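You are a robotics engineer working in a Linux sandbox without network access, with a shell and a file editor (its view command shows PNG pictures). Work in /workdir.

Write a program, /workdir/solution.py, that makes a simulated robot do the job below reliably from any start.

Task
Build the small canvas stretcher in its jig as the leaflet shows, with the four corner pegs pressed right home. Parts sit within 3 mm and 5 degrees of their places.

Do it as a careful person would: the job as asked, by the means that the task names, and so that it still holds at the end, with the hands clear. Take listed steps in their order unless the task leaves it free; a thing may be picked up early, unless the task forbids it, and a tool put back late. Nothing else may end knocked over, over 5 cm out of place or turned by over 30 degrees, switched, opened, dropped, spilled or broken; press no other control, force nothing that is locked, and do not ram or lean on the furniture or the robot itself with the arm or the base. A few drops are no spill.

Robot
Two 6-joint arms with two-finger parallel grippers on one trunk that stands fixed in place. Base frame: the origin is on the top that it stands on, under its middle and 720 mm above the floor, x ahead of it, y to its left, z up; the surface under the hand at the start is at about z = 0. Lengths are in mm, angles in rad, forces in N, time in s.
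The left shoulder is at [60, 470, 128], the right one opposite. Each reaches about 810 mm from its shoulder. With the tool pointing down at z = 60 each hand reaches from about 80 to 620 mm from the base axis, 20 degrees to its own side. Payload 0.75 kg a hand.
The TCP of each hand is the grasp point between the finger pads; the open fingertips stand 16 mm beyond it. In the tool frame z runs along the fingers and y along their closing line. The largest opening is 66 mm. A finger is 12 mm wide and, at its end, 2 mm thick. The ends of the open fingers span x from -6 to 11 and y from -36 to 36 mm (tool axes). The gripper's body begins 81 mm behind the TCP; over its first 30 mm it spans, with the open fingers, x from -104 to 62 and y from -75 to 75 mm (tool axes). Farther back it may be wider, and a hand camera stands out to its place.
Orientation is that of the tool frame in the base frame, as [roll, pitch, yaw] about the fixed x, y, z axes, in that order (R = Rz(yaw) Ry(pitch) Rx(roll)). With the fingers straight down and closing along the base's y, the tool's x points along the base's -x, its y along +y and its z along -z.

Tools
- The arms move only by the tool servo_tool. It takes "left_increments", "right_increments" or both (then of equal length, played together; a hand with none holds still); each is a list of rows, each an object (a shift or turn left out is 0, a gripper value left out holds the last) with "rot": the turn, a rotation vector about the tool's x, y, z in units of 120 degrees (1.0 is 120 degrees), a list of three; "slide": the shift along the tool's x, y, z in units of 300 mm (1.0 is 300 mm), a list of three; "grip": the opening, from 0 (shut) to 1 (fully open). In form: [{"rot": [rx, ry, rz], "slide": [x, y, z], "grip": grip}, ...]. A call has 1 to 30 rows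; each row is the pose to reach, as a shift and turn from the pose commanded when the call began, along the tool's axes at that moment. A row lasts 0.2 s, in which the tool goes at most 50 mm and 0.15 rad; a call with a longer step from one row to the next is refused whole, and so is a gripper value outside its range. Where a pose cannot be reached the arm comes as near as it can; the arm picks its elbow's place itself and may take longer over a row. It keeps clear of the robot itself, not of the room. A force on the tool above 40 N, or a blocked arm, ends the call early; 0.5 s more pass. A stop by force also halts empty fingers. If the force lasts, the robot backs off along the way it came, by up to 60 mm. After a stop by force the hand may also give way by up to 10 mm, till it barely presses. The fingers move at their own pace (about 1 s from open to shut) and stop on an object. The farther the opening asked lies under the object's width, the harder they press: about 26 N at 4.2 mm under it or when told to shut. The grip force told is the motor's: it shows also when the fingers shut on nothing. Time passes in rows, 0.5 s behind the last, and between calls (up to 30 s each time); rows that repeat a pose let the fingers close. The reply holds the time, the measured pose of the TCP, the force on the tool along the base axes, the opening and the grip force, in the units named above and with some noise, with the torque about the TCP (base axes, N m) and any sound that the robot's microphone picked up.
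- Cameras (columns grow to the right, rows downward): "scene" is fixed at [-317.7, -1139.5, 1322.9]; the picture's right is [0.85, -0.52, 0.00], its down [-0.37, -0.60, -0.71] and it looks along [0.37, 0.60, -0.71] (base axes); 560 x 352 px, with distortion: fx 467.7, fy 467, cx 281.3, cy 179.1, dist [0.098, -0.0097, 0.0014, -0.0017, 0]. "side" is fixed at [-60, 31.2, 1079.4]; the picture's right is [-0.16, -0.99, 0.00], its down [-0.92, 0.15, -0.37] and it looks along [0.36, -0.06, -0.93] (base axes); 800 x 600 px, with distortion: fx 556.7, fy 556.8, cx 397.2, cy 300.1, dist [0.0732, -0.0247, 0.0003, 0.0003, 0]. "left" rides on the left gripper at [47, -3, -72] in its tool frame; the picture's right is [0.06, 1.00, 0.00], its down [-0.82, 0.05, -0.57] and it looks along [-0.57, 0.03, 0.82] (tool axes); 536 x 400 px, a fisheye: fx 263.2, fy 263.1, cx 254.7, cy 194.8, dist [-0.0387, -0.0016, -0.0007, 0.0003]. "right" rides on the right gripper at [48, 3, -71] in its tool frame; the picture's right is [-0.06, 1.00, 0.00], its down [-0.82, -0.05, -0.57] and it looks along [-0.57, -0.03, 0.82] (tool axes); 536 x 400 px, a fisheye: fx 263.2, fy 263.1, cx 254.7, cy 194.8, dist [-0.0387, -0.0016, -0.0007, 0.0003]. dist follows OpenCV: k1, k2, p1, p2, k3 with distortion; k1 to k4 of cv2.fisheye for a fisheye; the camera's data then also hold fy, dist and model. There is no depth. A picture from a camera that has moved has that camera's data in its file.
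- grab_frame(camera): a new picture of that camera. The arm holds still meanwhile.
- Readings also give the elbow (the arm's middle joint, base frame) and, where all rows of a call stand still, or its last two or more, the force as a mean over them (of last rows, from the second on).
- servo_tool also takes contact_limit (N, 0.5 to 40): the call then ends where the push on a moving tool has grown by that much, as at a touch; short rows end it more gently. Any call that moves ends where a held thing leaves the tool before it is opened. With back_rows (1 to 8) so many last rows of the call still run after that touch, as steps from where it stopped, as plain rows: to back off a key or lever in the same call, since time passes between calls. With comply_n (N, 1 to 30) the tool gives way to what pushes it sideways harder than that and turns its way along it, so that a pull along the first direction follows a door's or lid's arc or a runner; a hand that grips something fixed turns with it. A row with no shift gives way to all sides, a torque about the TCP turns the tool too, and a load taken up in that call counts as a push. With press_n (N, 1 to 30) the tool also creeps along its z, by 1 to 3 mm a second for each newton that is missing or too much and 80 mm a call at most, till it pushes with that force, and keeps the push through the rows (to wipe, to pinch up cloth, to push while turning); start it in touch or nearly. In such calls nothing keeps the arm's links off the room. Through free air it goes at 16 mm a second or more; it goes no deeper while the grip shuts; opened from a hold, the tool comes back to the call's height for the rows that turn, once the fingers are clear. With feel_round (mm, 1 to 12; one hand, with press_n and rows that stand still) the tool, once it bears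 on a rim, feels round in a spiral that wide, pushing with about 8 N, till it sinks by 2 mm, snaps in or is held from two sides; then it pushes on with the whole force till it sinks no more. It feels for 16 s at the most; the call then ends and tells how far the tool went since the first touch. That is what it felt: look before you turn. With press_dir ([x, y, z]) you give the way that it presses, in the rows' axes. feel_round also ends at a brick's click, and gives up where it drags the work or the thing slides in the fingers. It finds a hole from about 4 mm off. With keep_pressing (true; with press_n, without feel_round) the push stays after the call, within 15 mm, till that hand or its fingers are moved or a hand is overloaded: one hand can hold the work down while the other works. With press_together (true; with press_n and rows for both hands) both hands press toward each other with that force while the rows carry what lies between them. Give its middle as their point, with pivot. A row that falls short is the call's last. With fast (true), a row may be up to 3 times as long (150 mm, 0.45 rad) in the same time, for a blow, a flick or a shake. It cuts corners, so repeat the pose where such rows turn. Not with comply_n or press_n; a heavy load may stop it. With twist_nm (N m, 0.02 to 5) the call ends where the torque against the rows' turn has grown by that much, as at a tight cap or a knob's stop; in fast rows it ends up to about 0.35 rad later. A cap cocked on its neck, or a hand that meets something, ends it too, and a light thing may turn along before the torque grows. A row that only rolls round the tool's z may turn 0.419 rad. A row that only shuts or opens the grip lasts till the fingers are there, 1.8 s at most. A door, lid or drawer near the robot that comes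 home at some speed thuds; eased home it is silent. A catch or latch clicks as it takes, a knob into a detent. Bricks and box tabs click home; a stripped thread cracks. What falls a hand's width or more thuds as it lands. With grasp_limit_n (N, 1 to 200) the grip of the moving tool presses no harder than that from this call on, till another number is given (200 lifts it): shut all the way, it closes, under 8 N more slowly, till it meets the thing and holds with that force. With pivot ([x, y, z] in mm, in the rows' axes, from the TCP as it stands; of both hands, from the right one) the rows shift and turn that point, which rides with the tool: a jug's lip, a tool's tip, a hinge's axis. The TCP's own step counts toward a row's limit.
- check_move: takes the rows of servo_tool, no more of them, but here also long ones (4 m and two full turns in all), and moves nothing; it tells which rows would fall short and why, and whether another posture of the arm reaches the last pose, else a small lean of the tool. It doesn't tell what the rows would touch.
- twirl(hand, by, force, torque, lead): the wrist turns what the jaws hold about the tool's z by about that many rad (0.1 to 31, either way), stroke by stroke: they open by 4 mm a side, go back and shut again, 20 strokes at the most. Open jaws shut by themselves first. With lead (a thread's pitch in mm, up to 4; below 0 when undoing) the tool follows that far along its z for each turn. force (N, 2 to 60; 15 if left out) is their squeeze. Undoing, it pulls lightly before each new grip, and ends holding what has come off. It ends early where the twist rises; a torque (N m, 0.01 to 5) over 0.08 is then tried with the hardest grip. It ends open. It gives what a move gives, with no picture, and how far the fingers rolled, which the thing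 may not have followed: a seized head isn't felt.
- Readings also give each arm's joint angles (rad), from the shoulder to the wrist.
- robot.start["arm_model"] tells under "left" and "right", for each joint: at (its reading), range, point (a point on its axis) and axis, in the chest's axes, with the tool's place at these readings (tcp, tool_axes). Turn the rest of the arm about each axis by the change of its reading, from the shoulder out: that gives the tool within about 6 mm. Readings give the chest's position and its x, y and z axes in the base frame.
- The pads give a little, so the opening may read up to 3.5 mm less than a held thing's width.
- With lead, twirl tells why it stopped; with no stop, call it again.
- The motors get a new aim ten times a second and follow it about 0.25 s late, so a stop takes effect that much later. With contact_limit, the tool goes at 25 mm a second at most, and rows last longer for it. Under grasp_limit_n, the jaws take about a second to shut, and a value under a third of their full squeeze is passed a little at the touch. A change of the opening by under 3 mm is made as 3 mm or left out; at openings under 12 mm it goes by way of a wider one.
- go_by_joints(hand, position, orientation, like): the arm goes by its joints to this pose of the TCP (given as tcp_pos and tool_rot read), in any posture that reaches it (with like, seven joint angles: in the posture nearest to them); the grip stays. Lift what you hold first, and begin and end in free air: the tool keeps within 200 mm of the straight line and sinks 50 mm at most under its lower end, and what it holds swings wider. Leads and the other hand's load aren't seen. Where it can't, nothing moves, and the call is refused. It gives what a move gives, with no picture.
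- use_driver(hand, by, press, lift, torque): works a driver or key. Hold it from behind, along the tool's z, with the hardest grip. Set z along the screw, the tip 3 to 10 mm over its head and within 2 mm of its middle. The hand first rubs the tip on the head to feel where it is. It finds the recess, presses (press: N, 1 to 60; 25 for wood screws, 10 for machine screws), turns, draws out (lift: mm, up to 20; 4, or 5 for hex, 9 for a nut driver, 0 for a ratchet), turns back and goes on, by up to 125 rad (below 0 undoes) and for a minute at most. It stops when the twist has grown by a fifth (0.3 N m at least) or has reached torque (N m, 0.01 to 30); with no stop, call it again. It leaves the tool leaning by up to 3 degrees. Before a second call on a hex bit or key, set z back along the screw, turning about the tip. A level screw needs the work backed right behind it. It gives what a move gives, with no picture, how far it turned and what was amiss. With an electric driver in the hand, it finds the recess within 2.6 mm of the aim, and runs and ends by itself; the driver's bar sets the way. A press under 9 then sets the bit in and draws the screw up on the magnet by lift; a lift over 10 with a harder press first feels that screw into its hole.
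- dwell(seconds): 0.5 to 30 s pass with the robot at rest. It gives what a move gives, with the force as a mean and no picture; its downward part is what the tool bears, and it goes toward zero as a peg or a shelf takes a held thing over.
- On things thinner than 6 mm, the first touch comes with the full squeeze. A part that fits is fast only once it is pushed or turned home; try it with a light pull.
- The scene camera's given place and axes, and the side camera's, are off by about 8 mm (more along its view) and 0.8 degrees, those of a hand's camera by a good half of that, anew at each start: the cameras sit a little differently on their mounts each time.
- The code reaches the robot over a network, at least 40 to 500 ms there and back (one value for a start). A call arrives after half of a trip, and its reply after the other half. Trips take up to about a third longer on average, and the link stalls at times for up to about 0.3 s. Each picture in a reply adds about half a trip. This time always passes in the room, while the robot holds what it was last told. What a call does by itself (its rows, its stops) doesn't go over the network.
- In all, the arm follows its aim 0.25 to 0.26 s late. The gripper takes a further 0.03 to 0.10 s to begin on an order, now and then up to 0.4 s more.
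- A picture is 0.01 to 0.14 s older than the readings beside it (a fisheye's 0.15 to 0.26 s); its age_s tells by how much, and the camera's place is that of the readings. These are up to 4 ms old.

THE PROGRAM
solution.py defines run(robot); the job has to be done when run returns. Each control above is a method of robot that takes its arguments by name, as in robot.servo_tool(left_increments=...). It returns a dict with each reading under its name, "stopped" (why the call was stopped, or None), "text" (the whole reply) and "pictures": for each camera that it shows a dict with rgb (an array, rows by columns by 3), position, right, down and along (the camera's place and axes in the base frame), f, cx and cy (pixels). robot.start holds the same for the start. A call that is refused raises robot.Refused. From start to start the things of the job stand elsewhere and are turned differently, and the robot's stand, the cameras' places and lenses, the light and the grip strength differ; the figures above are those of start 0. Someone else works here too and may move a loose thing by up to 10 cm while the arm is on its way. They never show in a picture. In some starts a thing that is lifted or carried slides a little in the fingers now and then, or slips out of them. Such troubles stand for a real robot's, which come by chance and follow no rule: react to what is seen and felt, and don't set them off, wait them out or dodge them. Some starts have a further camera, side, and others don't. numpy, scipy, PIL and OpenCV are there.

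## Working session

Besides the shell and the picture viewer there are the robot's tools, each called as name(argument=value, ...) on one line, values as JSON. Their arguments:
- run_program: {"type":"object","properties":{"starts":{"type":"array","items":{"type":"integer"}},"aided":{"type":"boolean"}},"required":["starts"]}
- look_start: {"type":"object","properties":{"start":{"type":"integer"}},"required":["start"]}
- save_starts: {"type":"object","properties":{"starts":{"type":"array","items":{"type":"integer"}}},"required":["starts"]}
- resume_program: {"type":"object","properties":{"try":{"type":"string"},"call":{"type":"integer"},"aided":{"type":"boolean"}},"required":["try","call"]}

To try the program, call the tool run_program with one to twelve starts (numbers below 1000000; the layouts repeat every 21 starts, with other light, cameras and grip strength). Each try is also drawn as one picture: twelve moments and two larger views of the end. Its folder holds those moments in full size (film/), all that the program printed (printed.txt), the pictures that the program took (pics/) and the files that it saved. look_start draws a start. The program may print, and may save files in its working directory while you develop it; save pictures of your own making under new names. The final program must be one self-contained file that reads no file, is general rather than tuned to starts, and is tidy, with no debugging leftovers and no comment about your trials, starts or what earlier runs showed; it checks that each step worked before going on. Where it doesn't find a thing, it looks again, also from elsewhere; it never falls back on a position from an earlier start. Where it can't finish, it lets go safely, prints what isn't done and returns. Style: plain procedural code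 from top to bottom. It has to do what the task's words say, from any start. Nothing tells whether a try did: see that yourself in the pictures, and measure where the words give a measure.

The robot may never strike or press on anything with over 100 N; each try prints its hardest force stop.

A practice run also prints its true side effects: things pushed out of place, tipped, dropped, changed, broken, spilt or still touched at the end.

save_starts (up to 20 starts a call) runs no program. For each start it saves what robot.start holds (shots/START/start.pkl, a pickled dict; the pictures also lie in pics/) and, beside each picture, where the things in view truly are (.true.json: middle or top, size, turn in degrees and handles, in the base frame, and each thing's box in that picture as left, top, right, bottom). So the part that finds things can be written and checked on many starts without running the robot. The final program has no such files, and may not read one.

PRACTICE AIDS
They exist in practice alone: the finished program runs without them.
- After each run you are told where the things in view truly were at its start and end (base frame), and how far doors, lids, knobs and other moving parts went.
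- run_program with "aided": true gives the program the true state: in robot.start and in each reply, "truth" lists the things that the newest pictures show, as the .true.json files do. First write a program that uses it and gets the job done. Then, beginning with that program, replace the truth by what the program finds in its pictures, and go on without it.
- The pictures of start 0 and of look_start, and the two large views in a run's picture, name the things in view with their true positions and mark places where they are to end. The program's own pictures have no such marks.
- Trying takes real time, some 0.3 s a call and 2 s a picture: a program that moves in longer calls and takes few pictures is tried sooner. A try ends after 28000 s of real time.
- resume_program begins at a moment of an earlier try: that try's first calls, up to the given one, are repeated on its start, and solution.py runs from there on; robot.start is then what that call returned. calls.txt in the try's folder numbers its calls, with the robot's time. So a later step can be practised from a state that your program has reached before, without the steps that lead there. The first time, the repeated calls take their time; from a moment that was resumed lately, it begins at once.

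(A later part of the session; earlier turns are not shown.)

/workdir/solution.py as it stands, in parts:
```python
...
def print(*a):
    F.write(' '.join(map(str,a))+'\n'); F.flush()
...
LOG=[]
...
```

run_program(starts=[0], aided=true)

```text
start 0: the program ran to its end; ended at 87 s after 97 calls; force stops 0; side effects: none; picture: runs/003_start0/film.png
truly, at the start (base frame, mm): long stretcher bar middle [310.0, 165.0, 17.0], turned 2.0 degrees; short stretcher bar middle [366.0, 280.0, 17.0], turned -1.0 degrees; long stretcher bar middle [314.0, 225.0, 17.0], turned 3.0 degrees; short stretcher bar middle [324.0, -264.0, 17.0], turned 7.0 degrees; cross bar middle [346.0, 344.0, 9.0], turned 177.0 degrees; small mitred brace middle [83.0, -262.0, 6.0], turned 141.0 degrees; small mitred brace middle [230.0, -424.0, 6.0], turned 112.0 degrees; small mitred brace middle [299.0, -389.0, 6.0], turned -89.0 degrees; small mitred brace middle [363.0, -403.0, 6.0], turned 91.0 degrees; corner peg middle [487.0, -279.0, 5.0], turned -119.0 degrees; corner peg middle [604.0, -276.0, 5.0], turned 166.0 degrees; corner peg middle [549.0, -361.0, 5.0], turned 164.0 degrees; corner peg middle [540.0, -427.0, 5.0], turned 55.0 degrees; green paint pot middle [323.0, 491.0, 28.0], turned -90.0 degrees; oil bottle middle [403.0, 563.0, 37.0], turned -90.0 degrees; red paint pot middle [323.0, 563.0, 28.0], turned -90.0 degrees
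truly, at the end (base frame, mm): long stretcher bar middle [310.0, 165.0, 17.0], turned 2.0 degrees; short stretcher bar middle [366.0, 280.0, 17.0], turned -1.0 degrees; long stretcher bar middle [314.0, 225.0, 17.0], turned 3.0 degrees; short stretcher bar middle [324.0, -264.0, 17.0], turned 7.0 degrees; cross bar middle [346.0, 344.0, 9.0], turned 177.0 degrees; small mitred brace middle [83.0, -262.0, 6.0], turned 141.0 degrees; small mitred brace middle [230.0, -424.0, 6.0], turned 112.0 degrees; small mitred brace middle [299.0, -389.0, 6.0], turned -89.0 degrees; small mitred brace middle [363.0, -403.0, 6.0], turned 91.0 degrees; corner peg middle [487.0, -279.0, 5.0], turned -119.0 degrees; corner peg middle [604.0, -276.0, 5.0], turned 166.0 degrees; corner peg middle [549.0, -361.0, 5.0], turned 164.0 degrees; corner peg middle [540.0, -427.0, 5.0], turned 55.0 degrees; green paint pot middle [323.0, 491.0, 28.0], turned -90.0 degrees; orange paint pot middle [243.0, 491.0, 28.0], turned -90.0 degrees; leaflet middle [599.0, 29.0, 133.0], turned -90.0 degrees
```

```bash
cd /workdir; ls runs/003_start0 runs/003_start0/*/; cut -c1-150 runs/003_start0/log.txt | sed 's/  */ /g; s/None//; s/real.*//'
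```

```text
runs/003_start0:
calls.txt
film
film.png
log.pkl
log.txt
pics
printed.txt
solution.py

runs/003_start0/film/:
00_0s.png
01_11s.png
02_16s.png
03_26s.png
04_32s.png
05_42s.png
06_47s.png
07_57s.png
08_62s.png
09_73s.png
10_78s.png
11_87s.png

runs/003_start0/pics/:
000_left.json
000_left.png
000_right.json
000_right.png
000_scene.json
000_scene.png
000_side.json
000_side.png
004_right.json
004_right.png
009_right.json
009_right.png
014_right.json
014_right.png
085_right.json
085_right.png
089_right.json
089_right.png
094_right.json
094_right.png
099_left.json
099_left.png
104_left.json
104_left.png
108_left.json
108_left.png
113_left.json
113_left.png
['Refused', 'start']
step right [ 14.4 302.2 -48.7] [ 0.44 -0.92 -0.09] got [ 15. 299.7 -52.2] [-0.17 -0.69 0.4 ] F [-2.9, -6.5, -3.3]  t 2.2 
step right [-0.6 2.5 3.5] [ 0.61 -0.23 -0.49] got [0.9 1.8 3.1] [ 0.4 -0.34 -1.1 ] F [-3.4, -6.4, -2.6]  t 3.1 
step right [-1.5 0.7 0.4] [0.21 0.11 0.61] got [-0.8 1.1 0.9] [ 0.11 -0. 0.23] F [-1.8, -4.4, -1.6]  t 3.9 
snap right 1.16
taken
dict_keys(['stopped', 'text', 'taken', 'truth', 'pictures'])
step right [ -0.7 -0.4 -100.5] [0.09 0.11 0.38] got [ 0.6 3. -93.9] [ 0.7 -0.4 0.29] F [0.8, 0.4, 2.2]  t 5.4 
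step right [-1.3 -3.4 -6.6] [-0.61 0.52 0.09] got [-1.5 -2.4 -7.4] [-0.4 0.23 0.05] F [1.1, 0.4, 1.2]  t 6.3 
step right [ 0.2 -1. 0.8] [-0.21 0.29 0.03] got [-1.8 -0.5 -1.1] [-0.12 0.46 0.24] F [0.3, 0.2, 1.0]  t 7.2 
snap right 0.90
step right [ 102. -100.5 -38.1] [-0.09 -0.17 -0.21] got [101.1 -99.8 -39.9] [-0.41 0.4 -0.23] F [3.0, 3.3, 0.6]  t 8.9 
step right [ 0.9 -0.7 1.8] [ 0.32 -0.57 0.02] got [ 0.1 0. -1.5] [ 0.12 -0.17 0.4 ] F [3.0, 2.8, 1.3]  t 9.7 
step right [ 0.8 -0.7 3.3] [ 0.21 -0.4 -0.38] got [ 0.4 -0.8 -0.9] [-0.11 -0.17 0.12] F [5.1, 3.8, -0.9]  t 10.6 
snap right 1.08
step right [1. 0. 0.] [0. 0. 0.] got [-1.4 -1.4 0. ] [-0.29 0.28 0. ] F [0.0, 0.1, -1.2]  t 11.7 
step right [1. 0. 0.] [0. 0. 0.] got [ 0. -0.2 0.3] [-0. 0.11 0. ] F [-1.8, -1.4, -1.5]  t 12.5 
step right [1. 0. 0.] [0. 0. 0.] got [0.3 0.1 0.3] [ 0. -0.11 -0.11] F [-2.2, -2.5, -1.1]  t 13.4 
step right [1. 0. 0.] [0. 0. 0.] got [1.8 0.2 1.6] [ 0.23 -0.23 -0.06] F [-2.9, -2.7, -1.6]  t 14.2 
step right [1. 0. 0.] [0. 0. 0.] got [ 1.7 -0.5 1.6] [ 0. -0.06 -0.23] F [-3.5, -2.7, -1.2]  t 15.1 
step right [1. 0. 0.] [0. 0. 0.] got [0.7 0.2 0.6] [ 0.06 -0.06 -0. ] F [-4.8, -2.5, -0.9]  t 15.9 
step right [-1. 0. 0.] [0. 0. 0.] got [0.2 0. 0.2] [ 0. -0.06 -0. ] F [-3.3, -2.8, -0.8]  t 16.8 
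step right [-1. 0. 0.] [0. 0. 0.] got [0.1 0.1 0.1] [0. 0. 0.] F [-2.6, -1.9, -0.7]  t 17.7 
step right [-1. 0. 0.] [0. 0. 0.] got [0.2 0.1 0. ] [ 0.11 0. -0. ] F [0.2, 0.2, -0.2]  t 18.6 
step right [-1. 0. 0.] [0. 0. 0.] got [ 0.6 0.2 -0.2] [ 0.06 -0.11 -0. ] F [3.1, 2.4, 0.5]  t 19.4 
step right [-1. 0. 0.] [0. 0. 0.] got [-0.1 0. 0. ] [-0.06 -0. -0. ] F [2.2, 1.8, 1.1]  t 20.4 
step right [-1. 0. 0.] [0. 0. 0.] got [-0.7 -0.5 -1. ] [-0. 0.11 -0. ] F [4.3, 2.5, -0.2]  t 21.2 
step right [0. 1. 0.] [0. 0. 0.] got [-0.1 0. 0. ] [0. 0. 0.] F [1.7, 0.7, 0.4]  t 22.1 
step right [0. 1. 0.] [0. 0. 0.] got [-0.9 0.1 0. ] [-0.11 0.11 -0.06] F [-0.5, -0.5, -1.7]  t 22.9 
step right [0. 1. 0.] [0. 0. 0.] got [0. 0.1 0. ] [ 0. -0.11 -0. ] F [0.5, -1.5, -0.9]  t 23.8 
step right [0. 1. 0.] [0. 0. 0.] got [-0.8 0.8 0.3] [-0. 0.11 0. ] F [-1.0, -1.9, -1.9]  t 24.7 
step right [0. 1. 0.] [0. 0. 0.] got [0. 0.3 0.2] [0. 0. 0.] F [-2.6, -3.4, -0.4]  t 25.5 
step right [0. 1. 0.] [0. 0. 0.] got [-0.5 1.7 1. ] [ 0.11 -0.11 -0. ] F [-3.4, -3.6, 0.2]  t 26.4 
step right [ 0. -1. 0.] [0. 0. 0.] got [0. 0.2 0.1] [0. 0. 0.] F [-0.1, -1.0, -0.2]  t 27.2 
step right [ 0. -1. 0.] [0. 0. 0.] got [0.1 0.1 0. ] [0. 0. 0.] F [2.2, 0.6, 0.2]  t 28.1 
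step right [ 0. -1. 0.] [0. 0. 0.] got [0. 0. 0.] [ 0. -0.11 -0.06] F [0.7, 0.5, 0.6]  t 29.0 
step right [ 0. -1. 0.] [0. 0. 0.] got [0.1 0.1 0. ] [0. 0. 0.] F [1.9, 1.5, -0.2]  t 29.8 
step right [ 0. -1. 0.] [0. 0. 0.] got [ 0.1 0.1 -0.1] [ 0.11 -0. 0. ] F [3.7, 3.9, 1.6]  t 30.7 
step right [ 0. -1. 0.] [0. 0. 0.] got [-0.6 -0.5 -0.9] [-0.11 0. -0. ] F [2.9, 2.9, 0.6]  t 31.6 
step right [0. 0. 1.] [0. 0. 0.] got [ 0. -0.2 -0.1] [0. 0. 0.] F [3.0, 3.6, 0.8]  t 32.4 
step right [0. 0. 1.] [0. 0. 0.] got [-0.2 -0.3 -0.1] [-0.06 0.11 0. ] F [1.6, 2.8, -1.6]  t 33.3 
step right [0. 0. 1.] [0. 0. 0.] got [-0.3 -0.3 0.1] [-0.11 0.11 -0.01] F [3.1, 3.2, -0.2]  t 34.1 
step right [0. 0. 1.] [0. 0. 0.] got [-0.3 -0.5 0. ] [ 0. 0.06 -0. ] F [2.2, 2.1, -1.4]  t 35.0 
step right [0. 0. 1.] [0. 0. 0.] got [-0.4 -0.5 0.2] [-0.23 0.11 0.07] F [2.1, 3.4, -1.7]  t 35.8 
step right [0. 0. 1.] [0. 0. 0.] got [0. 0. 0.1] [0. 0. 0.] F [2.2, 2.2, -1.7]  t 36.6 
step right [ 0. 0. -1.] [0. 0. 0.] got [ 0.1 -0.1 0.3] [ 0.11 0. -0. ] F [2.9, 3.1, -1.6]  t 37.5 
step right [ 0. 0. -1.] [0. 0. 0.] got [0.1 0. 0.1] [0. 0. 0.] F [1.2, 2.1, -0.7]  t 38.3 
step right [ 0. 0. -1.] [0. 0. 0.] got [0.3 0.3 0.1] [ 0.06 -0.11 -0.01] F [2.2, 2.1, -1.2]  t 39.2 
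step right [ 0. 0. -1.] [0. 0. 0.] got [0.2 0.5 0. ] [ 0.11 -0.11 0.01] F [2.9, 3.7, 1.1]  t 40.0 
step right [ 0. 0. -1.] [0. 0. 0.] got [0.2 0.1 0. ] [ 0. -0.11 -0. ] F [2.3, 2.3, 0.8]  t 40.9 
step right [ 0. 0. -1.] [0. 0. 0.] got [ 0.4 0. -0.8] [ 0.11 -0.06 -0. ] F [3.5, 3.8, 0.4]  t 41.8 
step right [0. 0. 0.] [0.57 0. 0. ] got [-1. -0.1 -2.2] [ 0.41 0.17 -0.06] F [3.7, 4.0, -0.7]  t 42.6 
step right [0. 0. 0.] [0.57 0. 0. ] got [ 0. 0.8 -1.1] [0.4 0.06 0.11] F [4.9, 5.0, -0.8]  t 43.5 
step right [0. 0. 0.] [0.57 0. 0. ] got [ 0.2 -0.7 -1.1] [ 0.52 -0.23 -0.06] F [5.2, 5.5, -1.9]  t 44.3 
step right [0. 0. 0.] [0.57 0. 0. ] got [ 0.4 0.1 -0.1] [ 0.8 0.11 -0.07] F [4.8, 4.9, -0.7]  t 45.2 
step right [0. 0. 0.] [-0.57 0. 0. ] got [-0.8 -0.8 -0.1] [-0.34 0.29 0.07] F [2.6, 2.0, -1.9]  t 46.0 
step right [0. 0. 0.] [-0.57 0. 0. ] got [-0.1 -3. 0.2] [-0.8 -0. 0.18] F [0.2, -1.1, -1.5]  t 46.9 
step right [0. 0. 0.] [-0.57 0. 0. ] got [ 0.3 -1.7 1.2] [-0.57 -0. 0. ] F [-2.4, -3.2, -1.6]  t 47.7 
step right [0. 0. 0.] [-0.57 0. 0. ] got [ 0.4 -0.3 1.5] [-0.41 -0.23 -0.11] F [-2.8, -3.2, -1.3]  t 48.6 
step right [0. 0. 0.] [0. 0.57 0. ] got [-1.1 1. 1.6] [-0. 0.46 -0.13] F [-3.0, -2.3, -0.9]  t 49.5 
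step right [0. 0. 0.] [0. 0.57 0. ] got [0.2 1.3 1.6] [ 0.3 0.17 -0.06] F [-3.7, -1.8, -0.2]  t 50.3 
step right [0. 0. 0.] [0. 0.57 0. ] got [-0.9 0.5 1. ] [-0.18 0.52 0.13] F [-4.2, -3.6, -0.7]  t 51.2 
step right [0. 0. 0.] [0. 0.57 0. ] got [-0.2 0.8 0. ] [-0.12 0.57 0.18] F [-3.6, -2.8, 0.2]  t 52.0 
step right [0. 0. 0.] [ 0. -0.57 0. ] got [0.5 0.9 0. ] [ 0.3 -0.11 -0.01] F [-1.5, -1.6, 0.6]  t 52.9 
step right [0. 0. 0.] [ 0. -0.57 0. ] got [ 2.4 0.4 -0.2] [ 0. -0.69 0.11] F [1.5, 1.2, 0.9]  t 53.7 
step right [0. 0. 0.] [ 0. -0.57 0. ] got [ 1.9 -0.8 -1.5] [ 0. -0.57 0.06] F [3.3, 2.0, 0.8]  t 54.6 
step right [0. 0. 0.] [ 0. -0.57 0. ] got [-0.7 -1.4 -2.7] [-0.3 -0.34 -0.47] F [4.3, 3.4, -0.4]  t 55.4 
step right [0. 0. 0.] [0. 0. 0.57] got [-0.4 -0.3 0.1] [-0.11 0.11 0. ] F [1.8, 1.0, -0.4]  t 56.3 
step right [0. 0. 0.] [0. 0. 0.57] got [-0.1 -0.1 -0.5] [ 0. -0. 0.58] F [1.6, 0.7, -1.2]  t 57.1 
step right [0. 0. 0.] [0. 0. 0.57] got [0.3 0.4 0. ] [ 0.12 -0.11 0.57] F [2.6, 2.6, 0.0]  t 58.0 
step right [0. 0. 0.] [0. 0. 0.57] got [-0.3 -0.4 0. ] [-0. 0.11 0.57] F [1.5, 0.2, -1.2]  t 58.8 
step right [0. 0. 0.] [ 0. 0. -0.57] got [0. 0.1 0.1] [0. 0. 0.] F [0.8, 1.2, -1.3]  t 59.7 
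step right [0. 0. 0.] [ 0. 0. -0.57] got [0. 0. 0.1] [ 0. 0. -0.34] F [1.8, 0.9, -2.2]  t 60.5 
step right [0. 0. 0.] [ 0. 0. -0.57] got [0.3 0.3 0. ] [ 0.12 -0.11 -0.29] F [3.1, 2.2, -0.5]  t 61.4 
step right [0. 0. 0.] [ 0. 0. -0.57] got [-0.3 -0.3 0.1] [-0.12 0.11 -0.92] F [2.6, 0.4, -0.6]  t 62.3 
snap right 1.00
step right [ -21.5 -236.9 12.2] [ 0.21 -0.29 -0.09] got [ -21.8 -233.2 12.7] [ 0.93 -0.57 -0.3 ] F [4.5, 0.8, -0.7]  t 64.3 
step right [ 0.3 -3.7 -0.5] [-0.72 0.29 0.2 ] got [-0.4 -2.3 -0.1] [-0.34 0.17 0.23] F [3.5, 0.9, -0.9]  t 65.2 
step right [ 0.7 -1.4 -0.4] [-0.38 0.11 -0.02] got [-0.4 -1.7 0. ] [-0.41 -0. -0. ] F [0.2, 0.8, -0.5]  t 66.0 
snap right 0.90
step right [ 1.1 0.3 79.6] [ 0.03 0.11 -0.02] got [-1.7 -1.1 73.1] [-0.29 0.97 -0.04] F [0.0, 0.6, -2.1]  t 67.3 
step right [ 2.8 301.4 56.5] [ 3.86 -40.73 9.7 ] got [ 2. 297.7 60.8] [ 3.05 -41.21 10.29] F [-3.0, -4.7, -1.3]  t 69.7 
step right [ 0.8 3.7 -4.3] [ 0.9 0.57 -0.26] got [ 1.3 3.8 -4.2] [0.39 0.07 0.05] F [-2.5, -5.1, -1.3]  t 70.5 
snap right 1.34
step left [ -74.9 -269.2 -40.8] [-0.1 -1.2 0.38] got [ -76.1 -264.6 -44.2] [ 0.8 -1.21 0.28] F [-2.7, 3.1, -2.6]  t 73.0 
step left [ 1.2 -4.6 3.4] [-0.89 0. 0.09] got [ 2.7 -4.6 3.6] [-0.57 -0.11 0.11] F [-3.1, 3.0, -2.3]  t 73.8 
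step left [-1.5 0. -0.2] [-0.32 0.11 -0.02] got [-0.4 -1. 0. ] [-0.11 -0.06 0.07] F [0.5, 1.0, -0.3]  t 74.7 
snap left 0.79
step left [ -1.1 1. -130.2] [-0.21 0.17 -0.09] got [ 1.2 -2.4 -123.2] [-0.87 -0.52 0.11] F [0.1, 0.2, 2.1]  t 76.4 
step left [-2.3 3.4 -7. ] [ 0.66 0.69 -0.2 ] got [-3.1 2.1 -8.2] [ 0.34 0.69 -0.11] F [1.6, -0.9, 2.7]  t 77.2 
step left [0.8 1.3 1.2] [ 0.32 0. -0.09] got [-0.2 0.2 -0.4] [ 0.06 0.11 -0.18] F [1.4, 0.1, 1.7]  t 78.1 
snap left 1.02
step left [101. 1.1 1.6] [ 0.26 -0.11 0.09] got [96.6 2.6 -1.3] [0.76 0.97 0.06] F [-4.5, 3.3, 0.5]  t 79.6 
step left [ 4.4 -1.5 2.9] [-0.49 -1.09 0.03] got [ 4.2 -0.3 0.6] [ 0.11 -0.92 -0.24] F [-3.3, 2.2, 0.1]  t 80.4 
step left [ 0.2 -1.2 2.3] [-0.61 -0.17 0.26] got [ 0.9 -2.1 0.7] [-0.52 -0.28 0.06] F [-1.9, 1.4, -0.7]  t 81.3 
snap left 0.80
step left [-70.7 100.9 31.6] [-13.97 -16.44 -78.95] got [-68.4 98.2 30.8] [-14.2 -17.22 -78.91] F [3.4, -2.3, -0.6]  t 84.6 
step left [-2.3 2.7 0.8] [ 0.62 0.41 -0.04] got [-3.1 3.1 0.1] [0.61 0.5 0.03] F [2.4, -1.3, -1.3]  t 85.4 
step left [ 0.8 -0.4 0.7] [ 0.01 -0.09 -0.06] got [-0.2 -0.2 0.3] [-0.11 -0.02 -0.17] F [4.4, -2.3, -1.4]  t 86.3 
snap left 1.37
```

```bash
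cd /workdir; cat > mont.py <<'EOF'
import sys,cv2,numpy as np,os
def mont(files,out,cols=2,s=1.5,crop=None):
    ims=[]
    for f in files:
        m=cv2.imread(f) if isinstance(f,str) else f
        if crop: m=m[crop[1]:crop[3],crop[0]:crop[2]]
        m=cv2.resize(m,None,fx=s,fy=s,interpolation=cv2.INTER_CUBIC)
        if isinstance(f,str): cv2.putText(m,os.path.basename(f)[:-4],(5,18),0,0.6,(0,255,255),1)
        ims.append(m)
    h=max(m.shape[0] for m in ims); w=max(m.shape[1] for m in ims)
    ims=[cv2.copyMakeBorder(m,0,h-m.shape[0],0,w-m.shape[1],0) for m in ims]
    while len(ims)%cols: ims.append(np.zeros_like(ims[0]))
    cv2.imwrite(out,np.vstack([np.hstack(ims[i:i+cols]) for i in range(0,len(ims),cols)]))
if __name__=='__main__':
    mont(sys.argv[4:],sys.argv[1],int(sys.argv[2]),float(sys.argv[3]))
EOF
P=runs/003_start0/pics; python3 mont.py w/a.png 2 1.5 $P/004_right.png $P/009_right.png $P/014_right.png $P/089_right.png;  python3 mont.py w/b.png 2 1.5 $P/094_right.png $P/099_left.png $P/108_left.png $P/113_left.png
```

```text
(no output)
```

View /workdir/w/a.png

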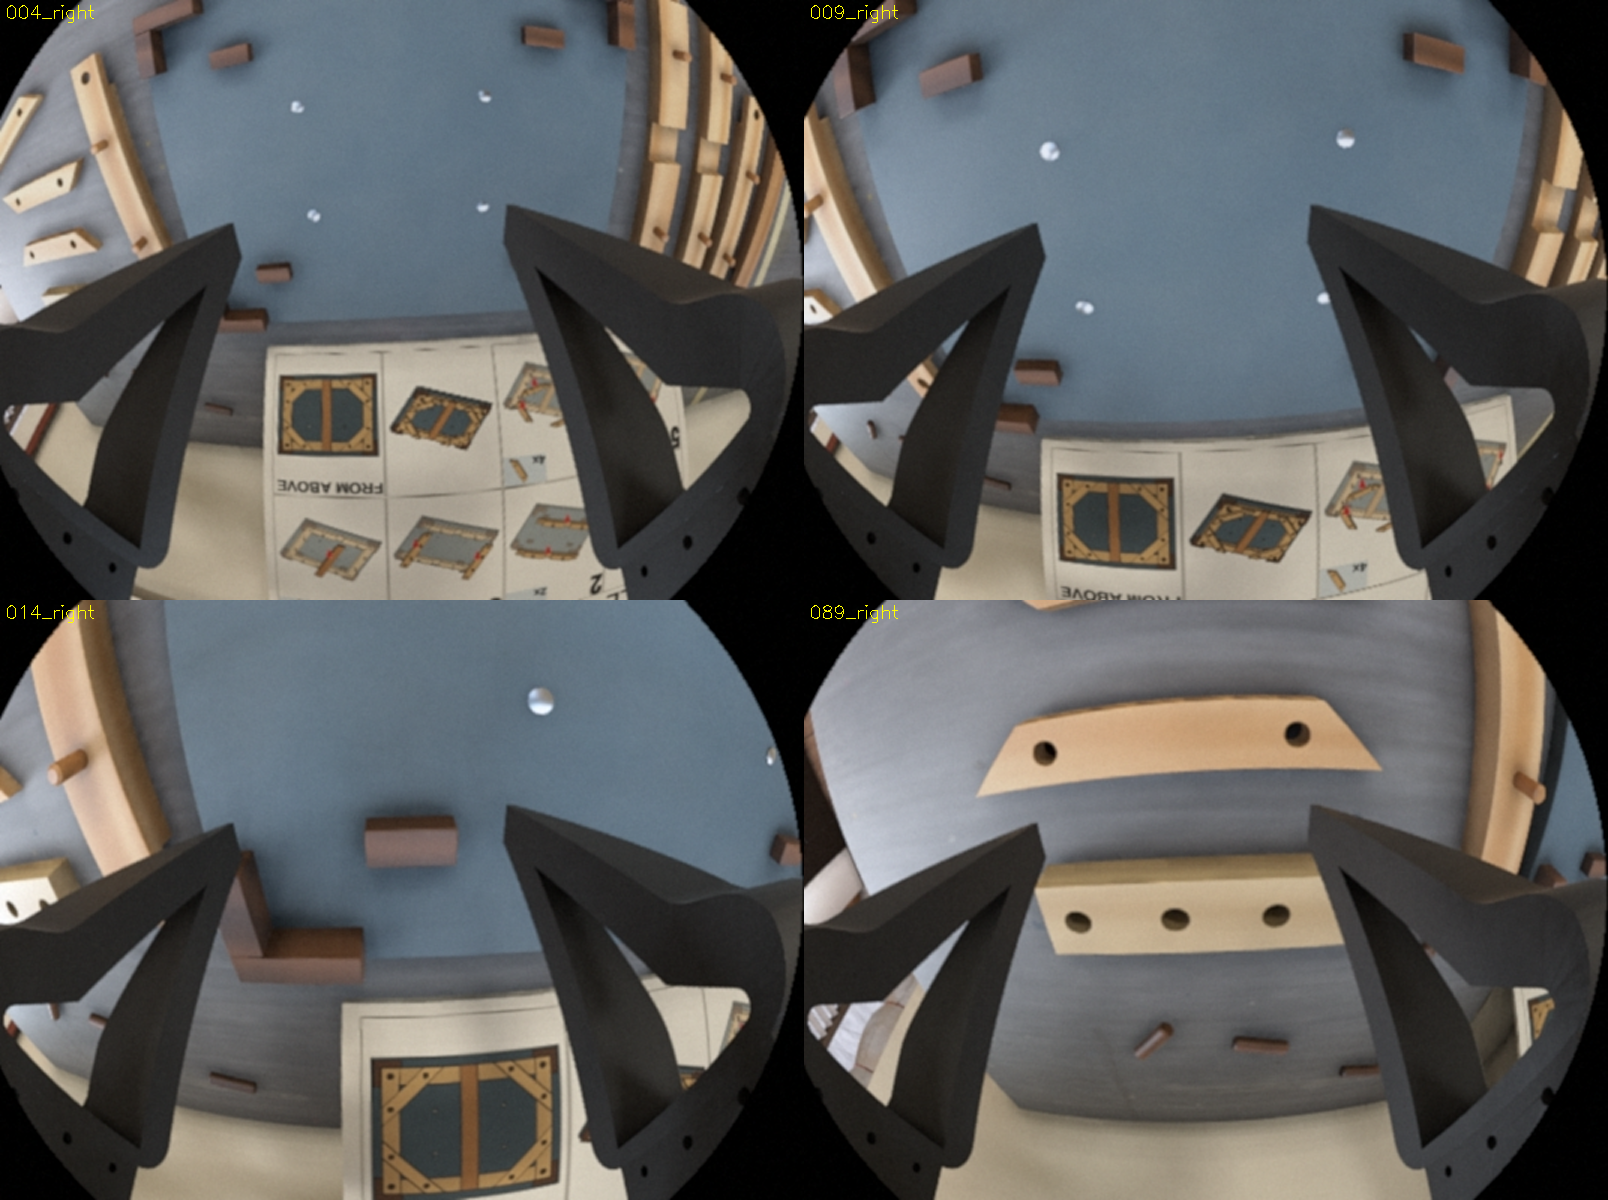

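View /workdir/w/b.png

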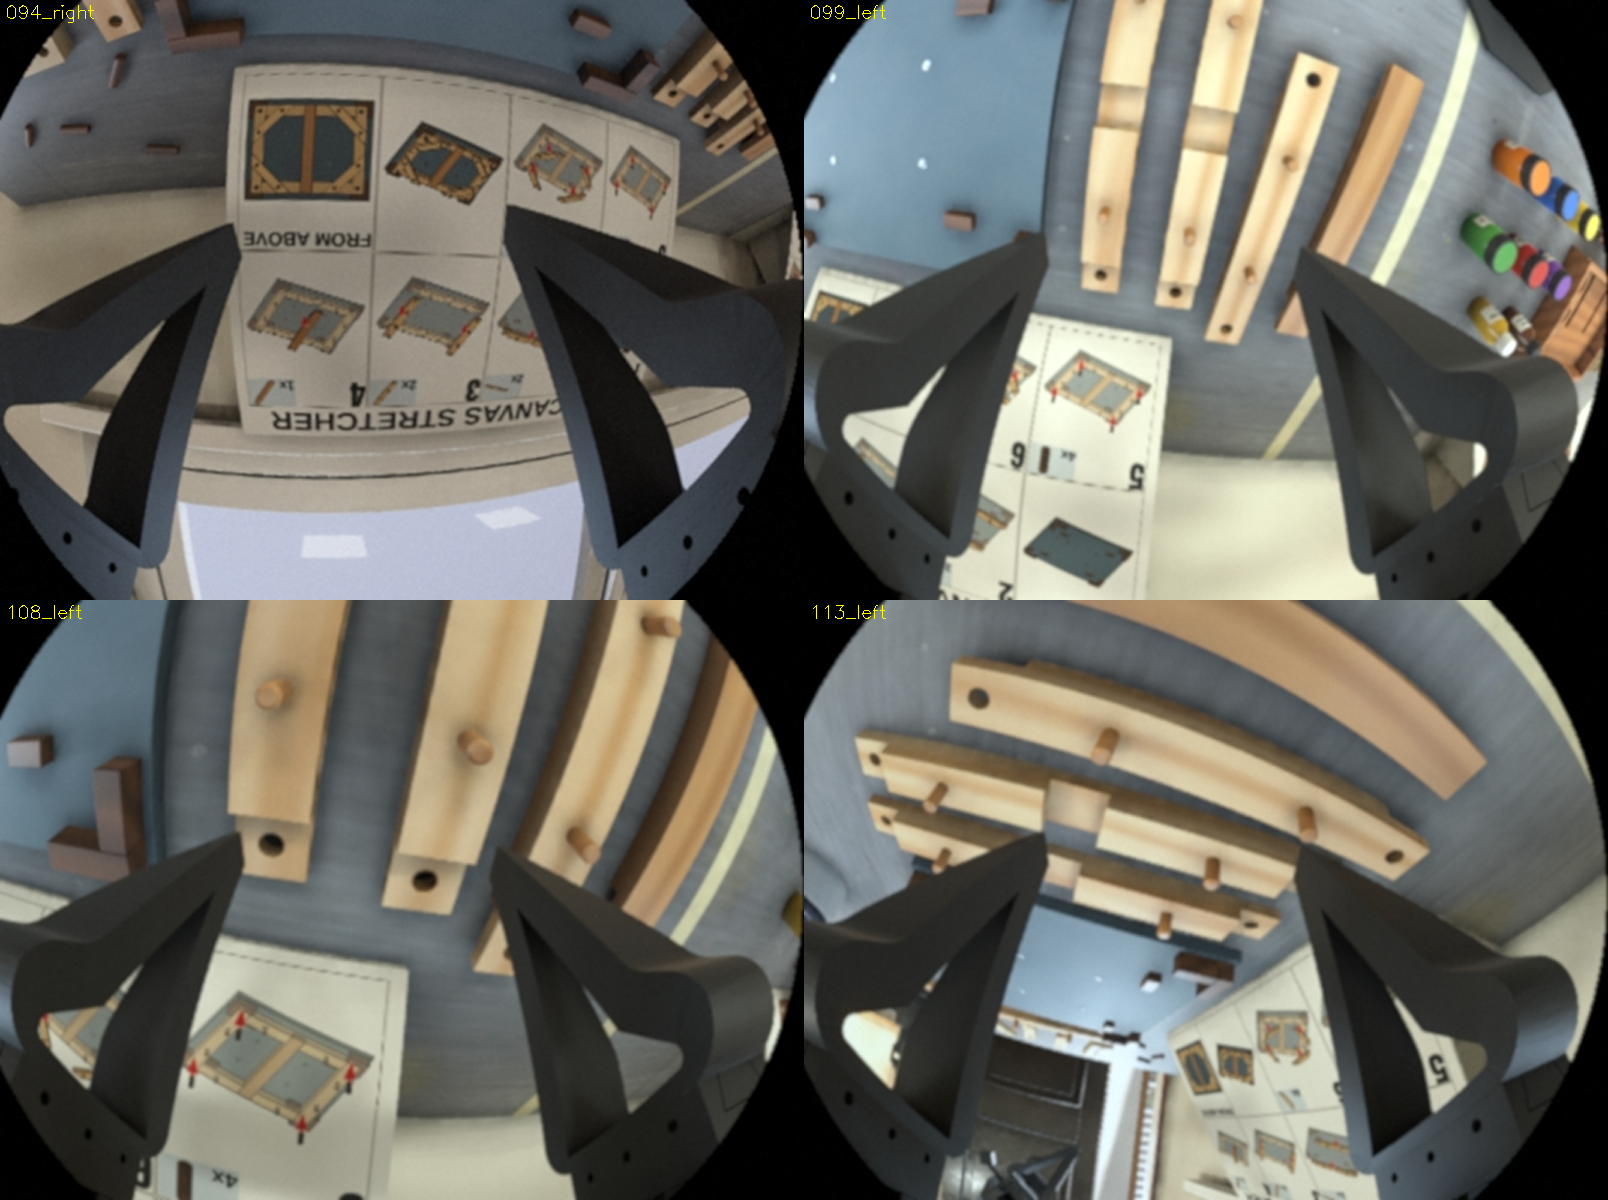

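```bash
cd /workdir; python3 - <<'EOF'
import cv2,numpy as np
from mont import mont
P='runs/003_start0/pics/'
def c(f,x,y,w=130,h=130,g=0.7):
    m=cv2.imread(P+f)[y:y+h,x:x+w]
    return (255*(m/255.)**g).astype(np.uint8)
mont([c('014_right.png',135,140),c('014_right.png',215,100),c('108_left.png',0,70),c('009_right.png',10,0),c('014_right.png',235,270,g=1)[::-1,::-1],c('108_left.png',130,90,g=1)],'w/a.png',3,4)
EOF
```

```text
(no output)
```

View /workdir/w/a.png

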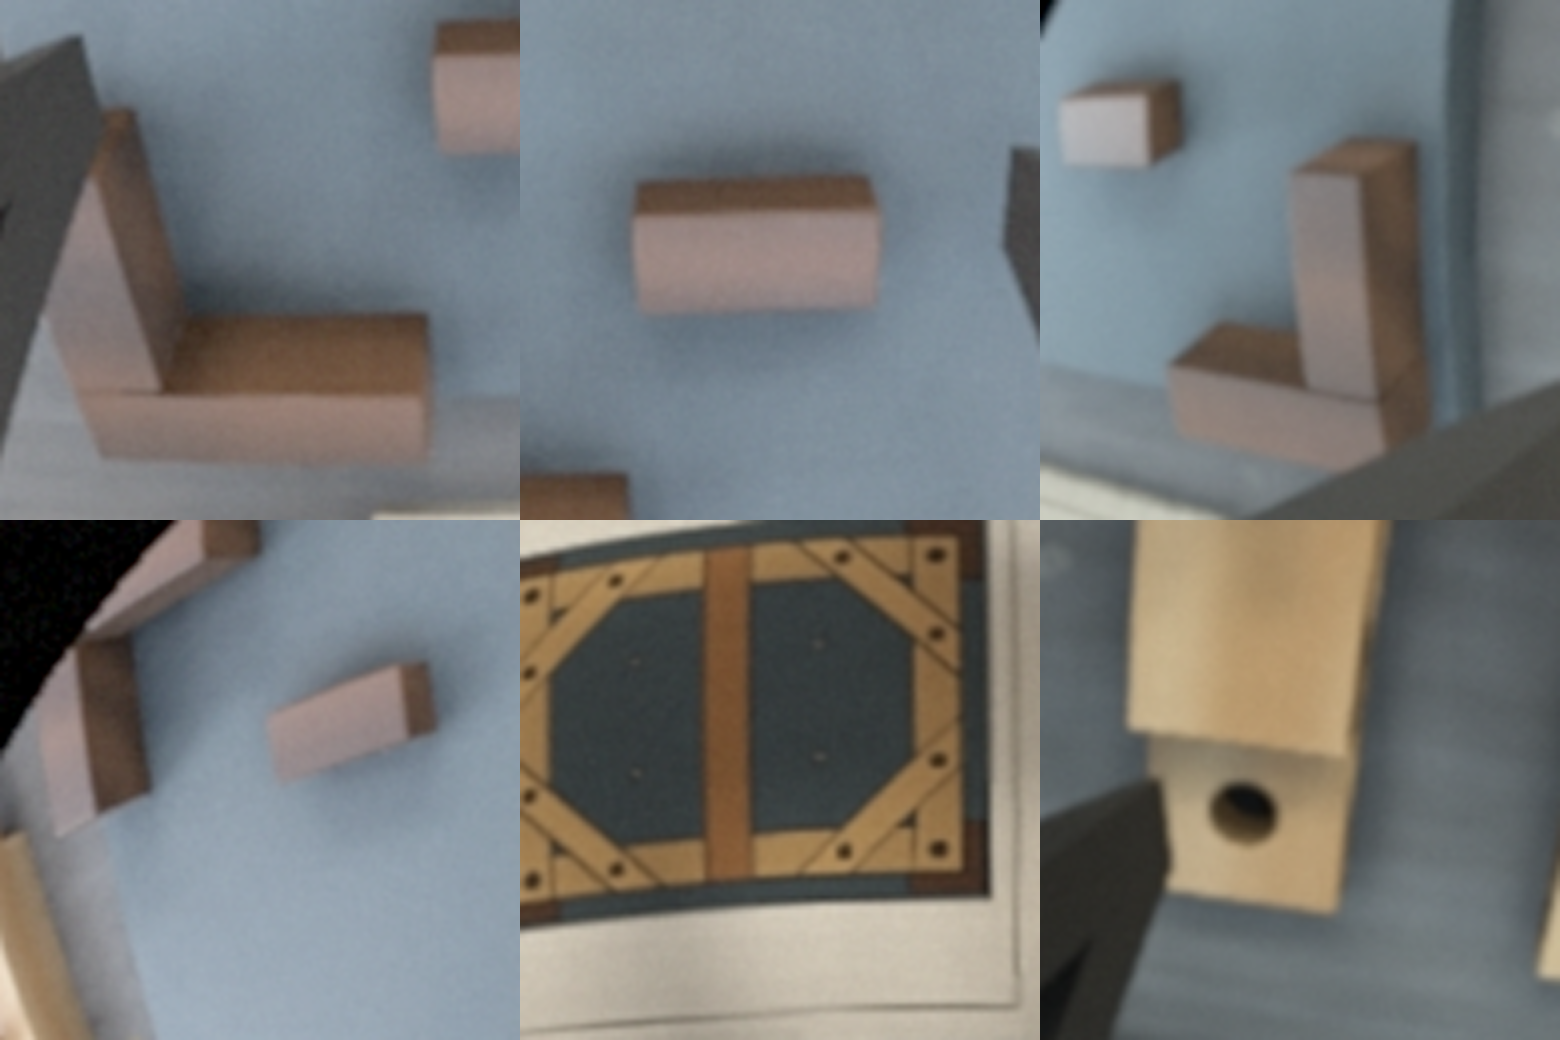

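```bash
cd /workdir; cat > rect.py <<'EOF'
import cv2,numpy as np,pickle
def proj(c,P):
    R=np.array([c['right'],c['down'],c['along']]); Q=(P-np.array(c['position']))@R.T
    d=c['dist']
    if c['model']=='fisheye':
        r=np.hypot(Q[...,0],Q[...,1]); th=np.arctan2(r,Q[...,2]); t2=th*th
        s=th*(1+t2*(d[0]+t2*(d[1]+t2*(d[2]+t2*d[3]))))/np.maximum(r,1e-9)
        x,y=Q[...,0]*s,Q[...,1]*s
    else:
        x,y=Q[...,0]/Q[...,2],Q[...,1]/Q[...,2]; r2=x*x+y*y; k=1+r2*(d[0]+r2*(d[1]+r2*d[4]))
        x,y=x*k+2*d[2]*x*y+d[3]*(r2+2*x*x),y*k+d[2]*(r2+2*y*y)+2*d[3]*x*y
    return np.stack([c['f']*x+c['cx'],c['fy']*y+c['cy']],-1)
def ortho(c,x0,x1,y0,y1,z,s):
    X,Y=np.meshgrid(np.arange(x1,x0,-1/s),np.arange(y1,y0,-1/s),indexing='ij')
    uv=proj(c,np.stack([X,Y,0*X+z],-1)).astype(np.float32)
    return cv2.remap(c['rgb'][...,::-1],uv[...,0],uv[...,1],cv2.INTER_CUBIC)
if __name__=='__main__':
    c=pickle.load(open('shots/12/start.pkl','rb'))['pictures']['side']
    m=ortho(c,130,530,-480,320,20,2)
    cv2.imwrite('w/a.png',m)
EOF
python3 rect.py
```

```text
(no output)
```

View /workdir/w/a.png

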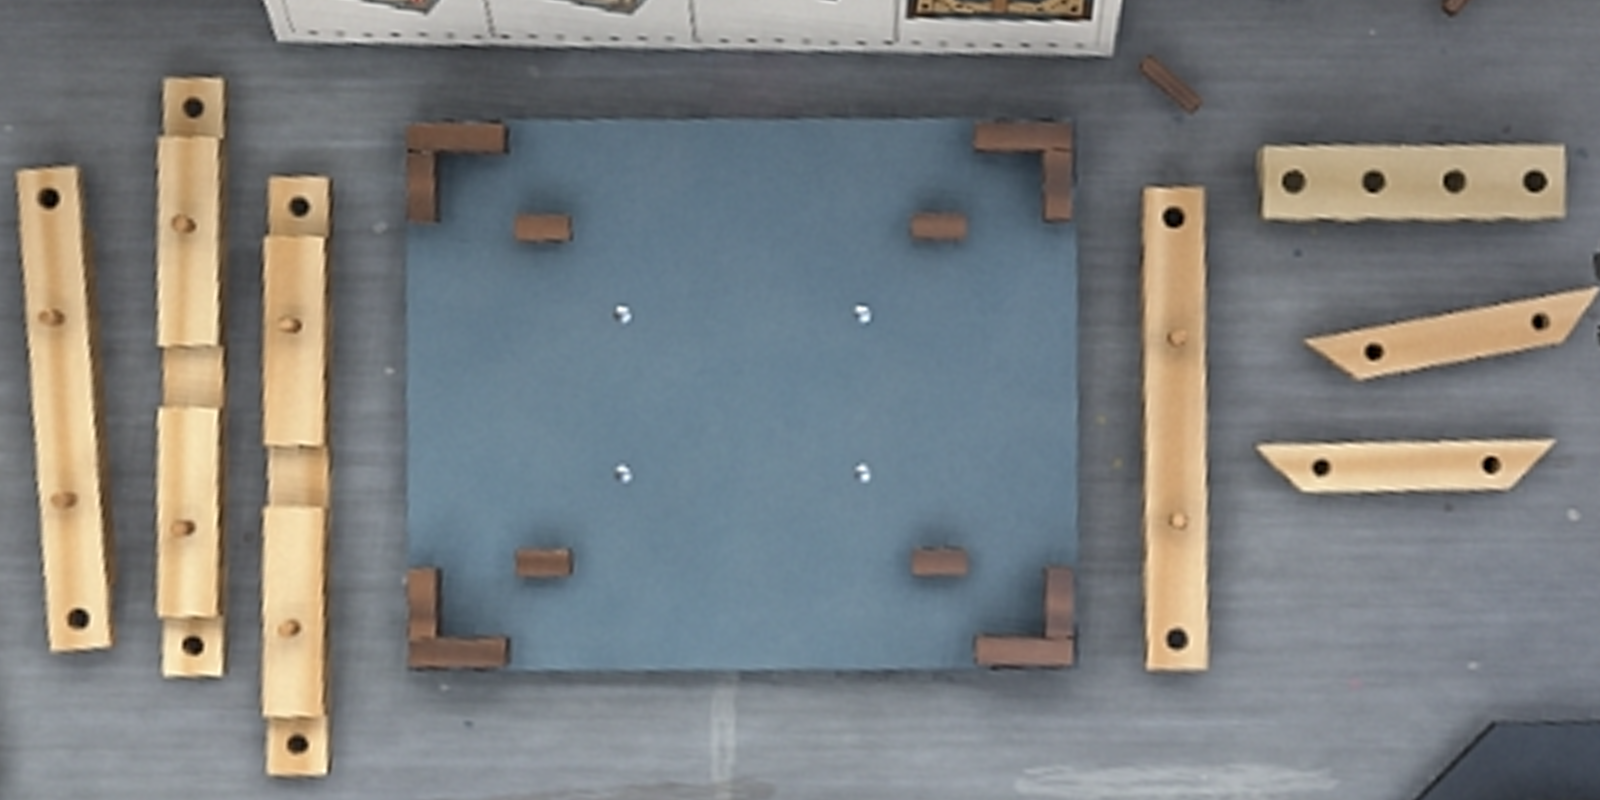

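```bash
cd /workdir; cat > kin.py <<'EOF'
import numpy as np, time, pickle
from scipy.spatial.transform import Rotation as Rot
SG={'left':-1,'right':1}
SH={'left':np.array([60.,470,128]),'right':np.array([60.,-470,128])}
UP=np.array([59.55,0,300.]); FORE=300.; HAND=199.8
def Rz(a): c,s=np.cos(a),np.sin(a); return np.array([[c,-s,0],[s,c,0],[0,0,1.]])
def Ry(a): c,s=np.cos(a),np.sin(a); return np.array([[c,0,s],[0,1.,0],[-s,0,c]])
def TT(R,p):
    T=np.eye(4); T[:3,:3]=R; T[:3,3]=p; return T
def fk(h,q):
    A=Rz(q[0]); B=A@Ry(q[1]); C=B@Ry(q[2]); R=C@Rz(q[3])@Ry(q[4])@Rz(q[5])
    return TT(R,SH[h]+B@UP+C[:,2]*FORE+R[:,2]*HAND)
def ik(h,T):
    w=T[:3,3]-T[:3,2]*HAND-SH[h]; q0=np.arctan2(w[1],w[0]); r=np.hypot(w[0],w[1]); d=np.linalg.norm(w); L=np.linalg.norm(UP); a0=np.arctan2(UP[0],UP[2])
    c=(d*d-L*L-FORE**2)/(2*L*FORE)
    if abs(c)>1: return None
    e=np.arccos(c); q2=e+a0; q1=np.arctan2(r,w[2])-np.arctan2(FORE*np.sin(e),L+FORE*np.cos(e))-a0
    M=(Rz(q0)@Ry(q1+q2)).T@T[:3,:3]
    return np.array([q0,q1,q2,np.arctan2(M[1,2],M[0,2]),np.arccos(M[2,2]),np.arctan2(M[2,1],-M[2,0])])
def pose(r,h): return TT(Rot.from_euler('xyz',r[h+'_tool_rot']).as_matrix(),r[h+'_tcp_pos'])
def joints(r,h): return np.array(r[h+'_joint angles'])[[0,1,3,4,5,6]]*[SG[h],1,1,SG[h],1,SG[h]]
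def down(yaw,tilt=0,roll=0):
    return Rz(np.radians(yaw))@Ry(-np.radians(tilt))@Rot.from_euler('x',roll,degrees=True).as_matrix()@np.diag([-1.,1,-1])
S={}; CMD={}; LOG=[]
def play(robot,h,Ts,grip=None,**kw):
    rows=[]
    for T in Ts:
        D=np.linalg.inv(CMD[h])@T
        rows.append({'slide':(D[:3,3]/300).tolist(),'rot':(Rot.from_matrix(D[:3,:3]).as_rotvec()/np.radians(120)).tolist()})
        if grip is not None: rows[-1]['grip']=grip
    S['r']=robot.servo_tool(**{h+'_increments':rows},**kw); CMD[h]=Ts[-1]
    return S['r']
def goq(robot,h,q,grip=None,**kw):
    q0=ik(h,CMD[h]); n=int(np.ceil(np.abs(q-q0).sum()/0.14+np.abs(q-q0)[:3].sum()/0.2))+1
    Ts=[fk(h,q0+(q-q0)*k/n) for k in range(1,n+1)]
    for i in range(0,n,30): play(robot,h,Ts[i:i+30],grip,**kw)
def absolute(robot,h,T):
    S['r']=robot.go_by_joints(hand=h,position=T[:3,3].tolist(),orientation=Rot.from_matrix(T[:3,:3]).as_euler('xyz').tolist()); CMD[h]=T
def note(tag,h,pic=None):
    LOG.append(dict(tag=tag,h=h,cmd=CMD[h].copy(),r={k:v for k,v in S['r'].items() if k not in('pictures','text','arm_model')},pic=pic))
def snap(robot,tag,h):
    note(tag,h,robot.grab_frame(camera=h)['pictures'][h])
EOF
cat > e2.py <<'EOF'
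def run(robot):
    S['r']=robot.start
    rng=np.random.default_rng(1)
    for h in ('right','left'): absolute(robot,h,TT(down(0),[330,-SG[h]*430,260]))
    for h in ('right','left'):
        s=SG[h]
        goq(robot,h,ik(h,TT(down(s*40,-20),[300,-s*60,170]))); snap(robot,'view',h)
        for k in range(5):
            S['r']=robot.dwell(seconds=2); note('dwell',h)
        snap(robot,'view',h)
        q=ik(h,CMD[h])
        for j in range(6):
            for k in [1,2,3,4,5,6,5,4,3,2,1,0,-1,-2,-3,-4,-5,-6,-4,-2,0]:
                d=np.zeros(6); d[j]=k*0.005
                play(robot,h,[fk(h,q+d)])
                if k in(6,-6,0) : snap(robot,'j%d'%j,h)
                else: note('j%d'%j,h)
        for g in (0.8,0.6,0.4,0.2,0.0,1.0):
            play(robot,h,[CMD[h]]*3,g); snap(robot,'grip',h)
        n=0
        while n<24:
            yaw=rng.uniform(-130,130)+s*40; T=TT(down(yaw,rng.uniform(-35,10),rng.uniform(-25,25)),[rng.uniform(200,400),rng.uniform(-180,180),rng.uniform(110,260)])
            q=ik(h,T)
            if q is None or q[2]<0.6 or abs(q[5])>2.9 or abs(q[3])>1.2 or q[4]>2.15: continue
            c=T@[47,0,-72,1]; a=T[:3,:3]@[-0.3,0,0.95]; g=c[:3]-a*c[2]/a[2]
            if np.hypot(g[0]-330,g[1])>90: continue
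            goq(robot,h,q); snap(robot,'view',h); n+=1
        goq(robot,h,ik(h,TT(down(0),[330,-s*430,260])))
    pickle.dump((robot.start,LOG),open('log.pkl','wb'))
EOF
cat kin.py e2.py > solution.py
python3 - <<'EOF'
from kin import *
L=pickle.load(open('runs/003_start0/log.pkl','rb'))
for r,p in L:
    h=list(p['pictures'])[0]
    print(np.round(fk(h,joints(r,h))[:3,3]-r[h+'_tcp_pos'],2), np.round(ik(h,pose(r,h))-joints(r,h),4))
EOF
```

```text
[-0.4   0.07 -0.41] [-0.0006 -0.001   0.0002 -0.0005 -0.0012 -0.0012]
[-0.32  0.08 -0.24] [-0.0001 -0.0008  0.0004 -0.0015 -0.0009  0.0015]
[-0.17  0.03  0.03] [ 0.0003  0.0018 -0.0029 -0.0016  0.0034  0.0014]
[-0.09  0.49  0.24] [-0.0012 -0.0001  0.001   0.0007 -0.0002 -0.0001]
[-0.13 -0.09 -0.3 ] [ 0.0008 -0.0014  0.0006 -0.0012 -0.0014  0.003 ]
[-0.02 -0.1  -0.18] [ 0.0004 -0.0006  0.001  -0.0021 -0.0015  0.0026]
[-0.27  0.06 -0.07] [-0.0005  0.0008 -0.0012  0.0017  0.0005 -0.0004]
[ 0.16 -0.22  0.11] [ 0.0002 -0.0002  0.0007 -0.0003  0.0002 -0.0006]
[-0.14  0.66 -0.38] [-0.0013 -0.0008 -0.0001  0.0007 -0.0022 -0.0007]
[ 0.18 -0.04 -0.18] [ 0.0005 -0.001   0.0007 -0.0012  0.0002 -0.0016]
```

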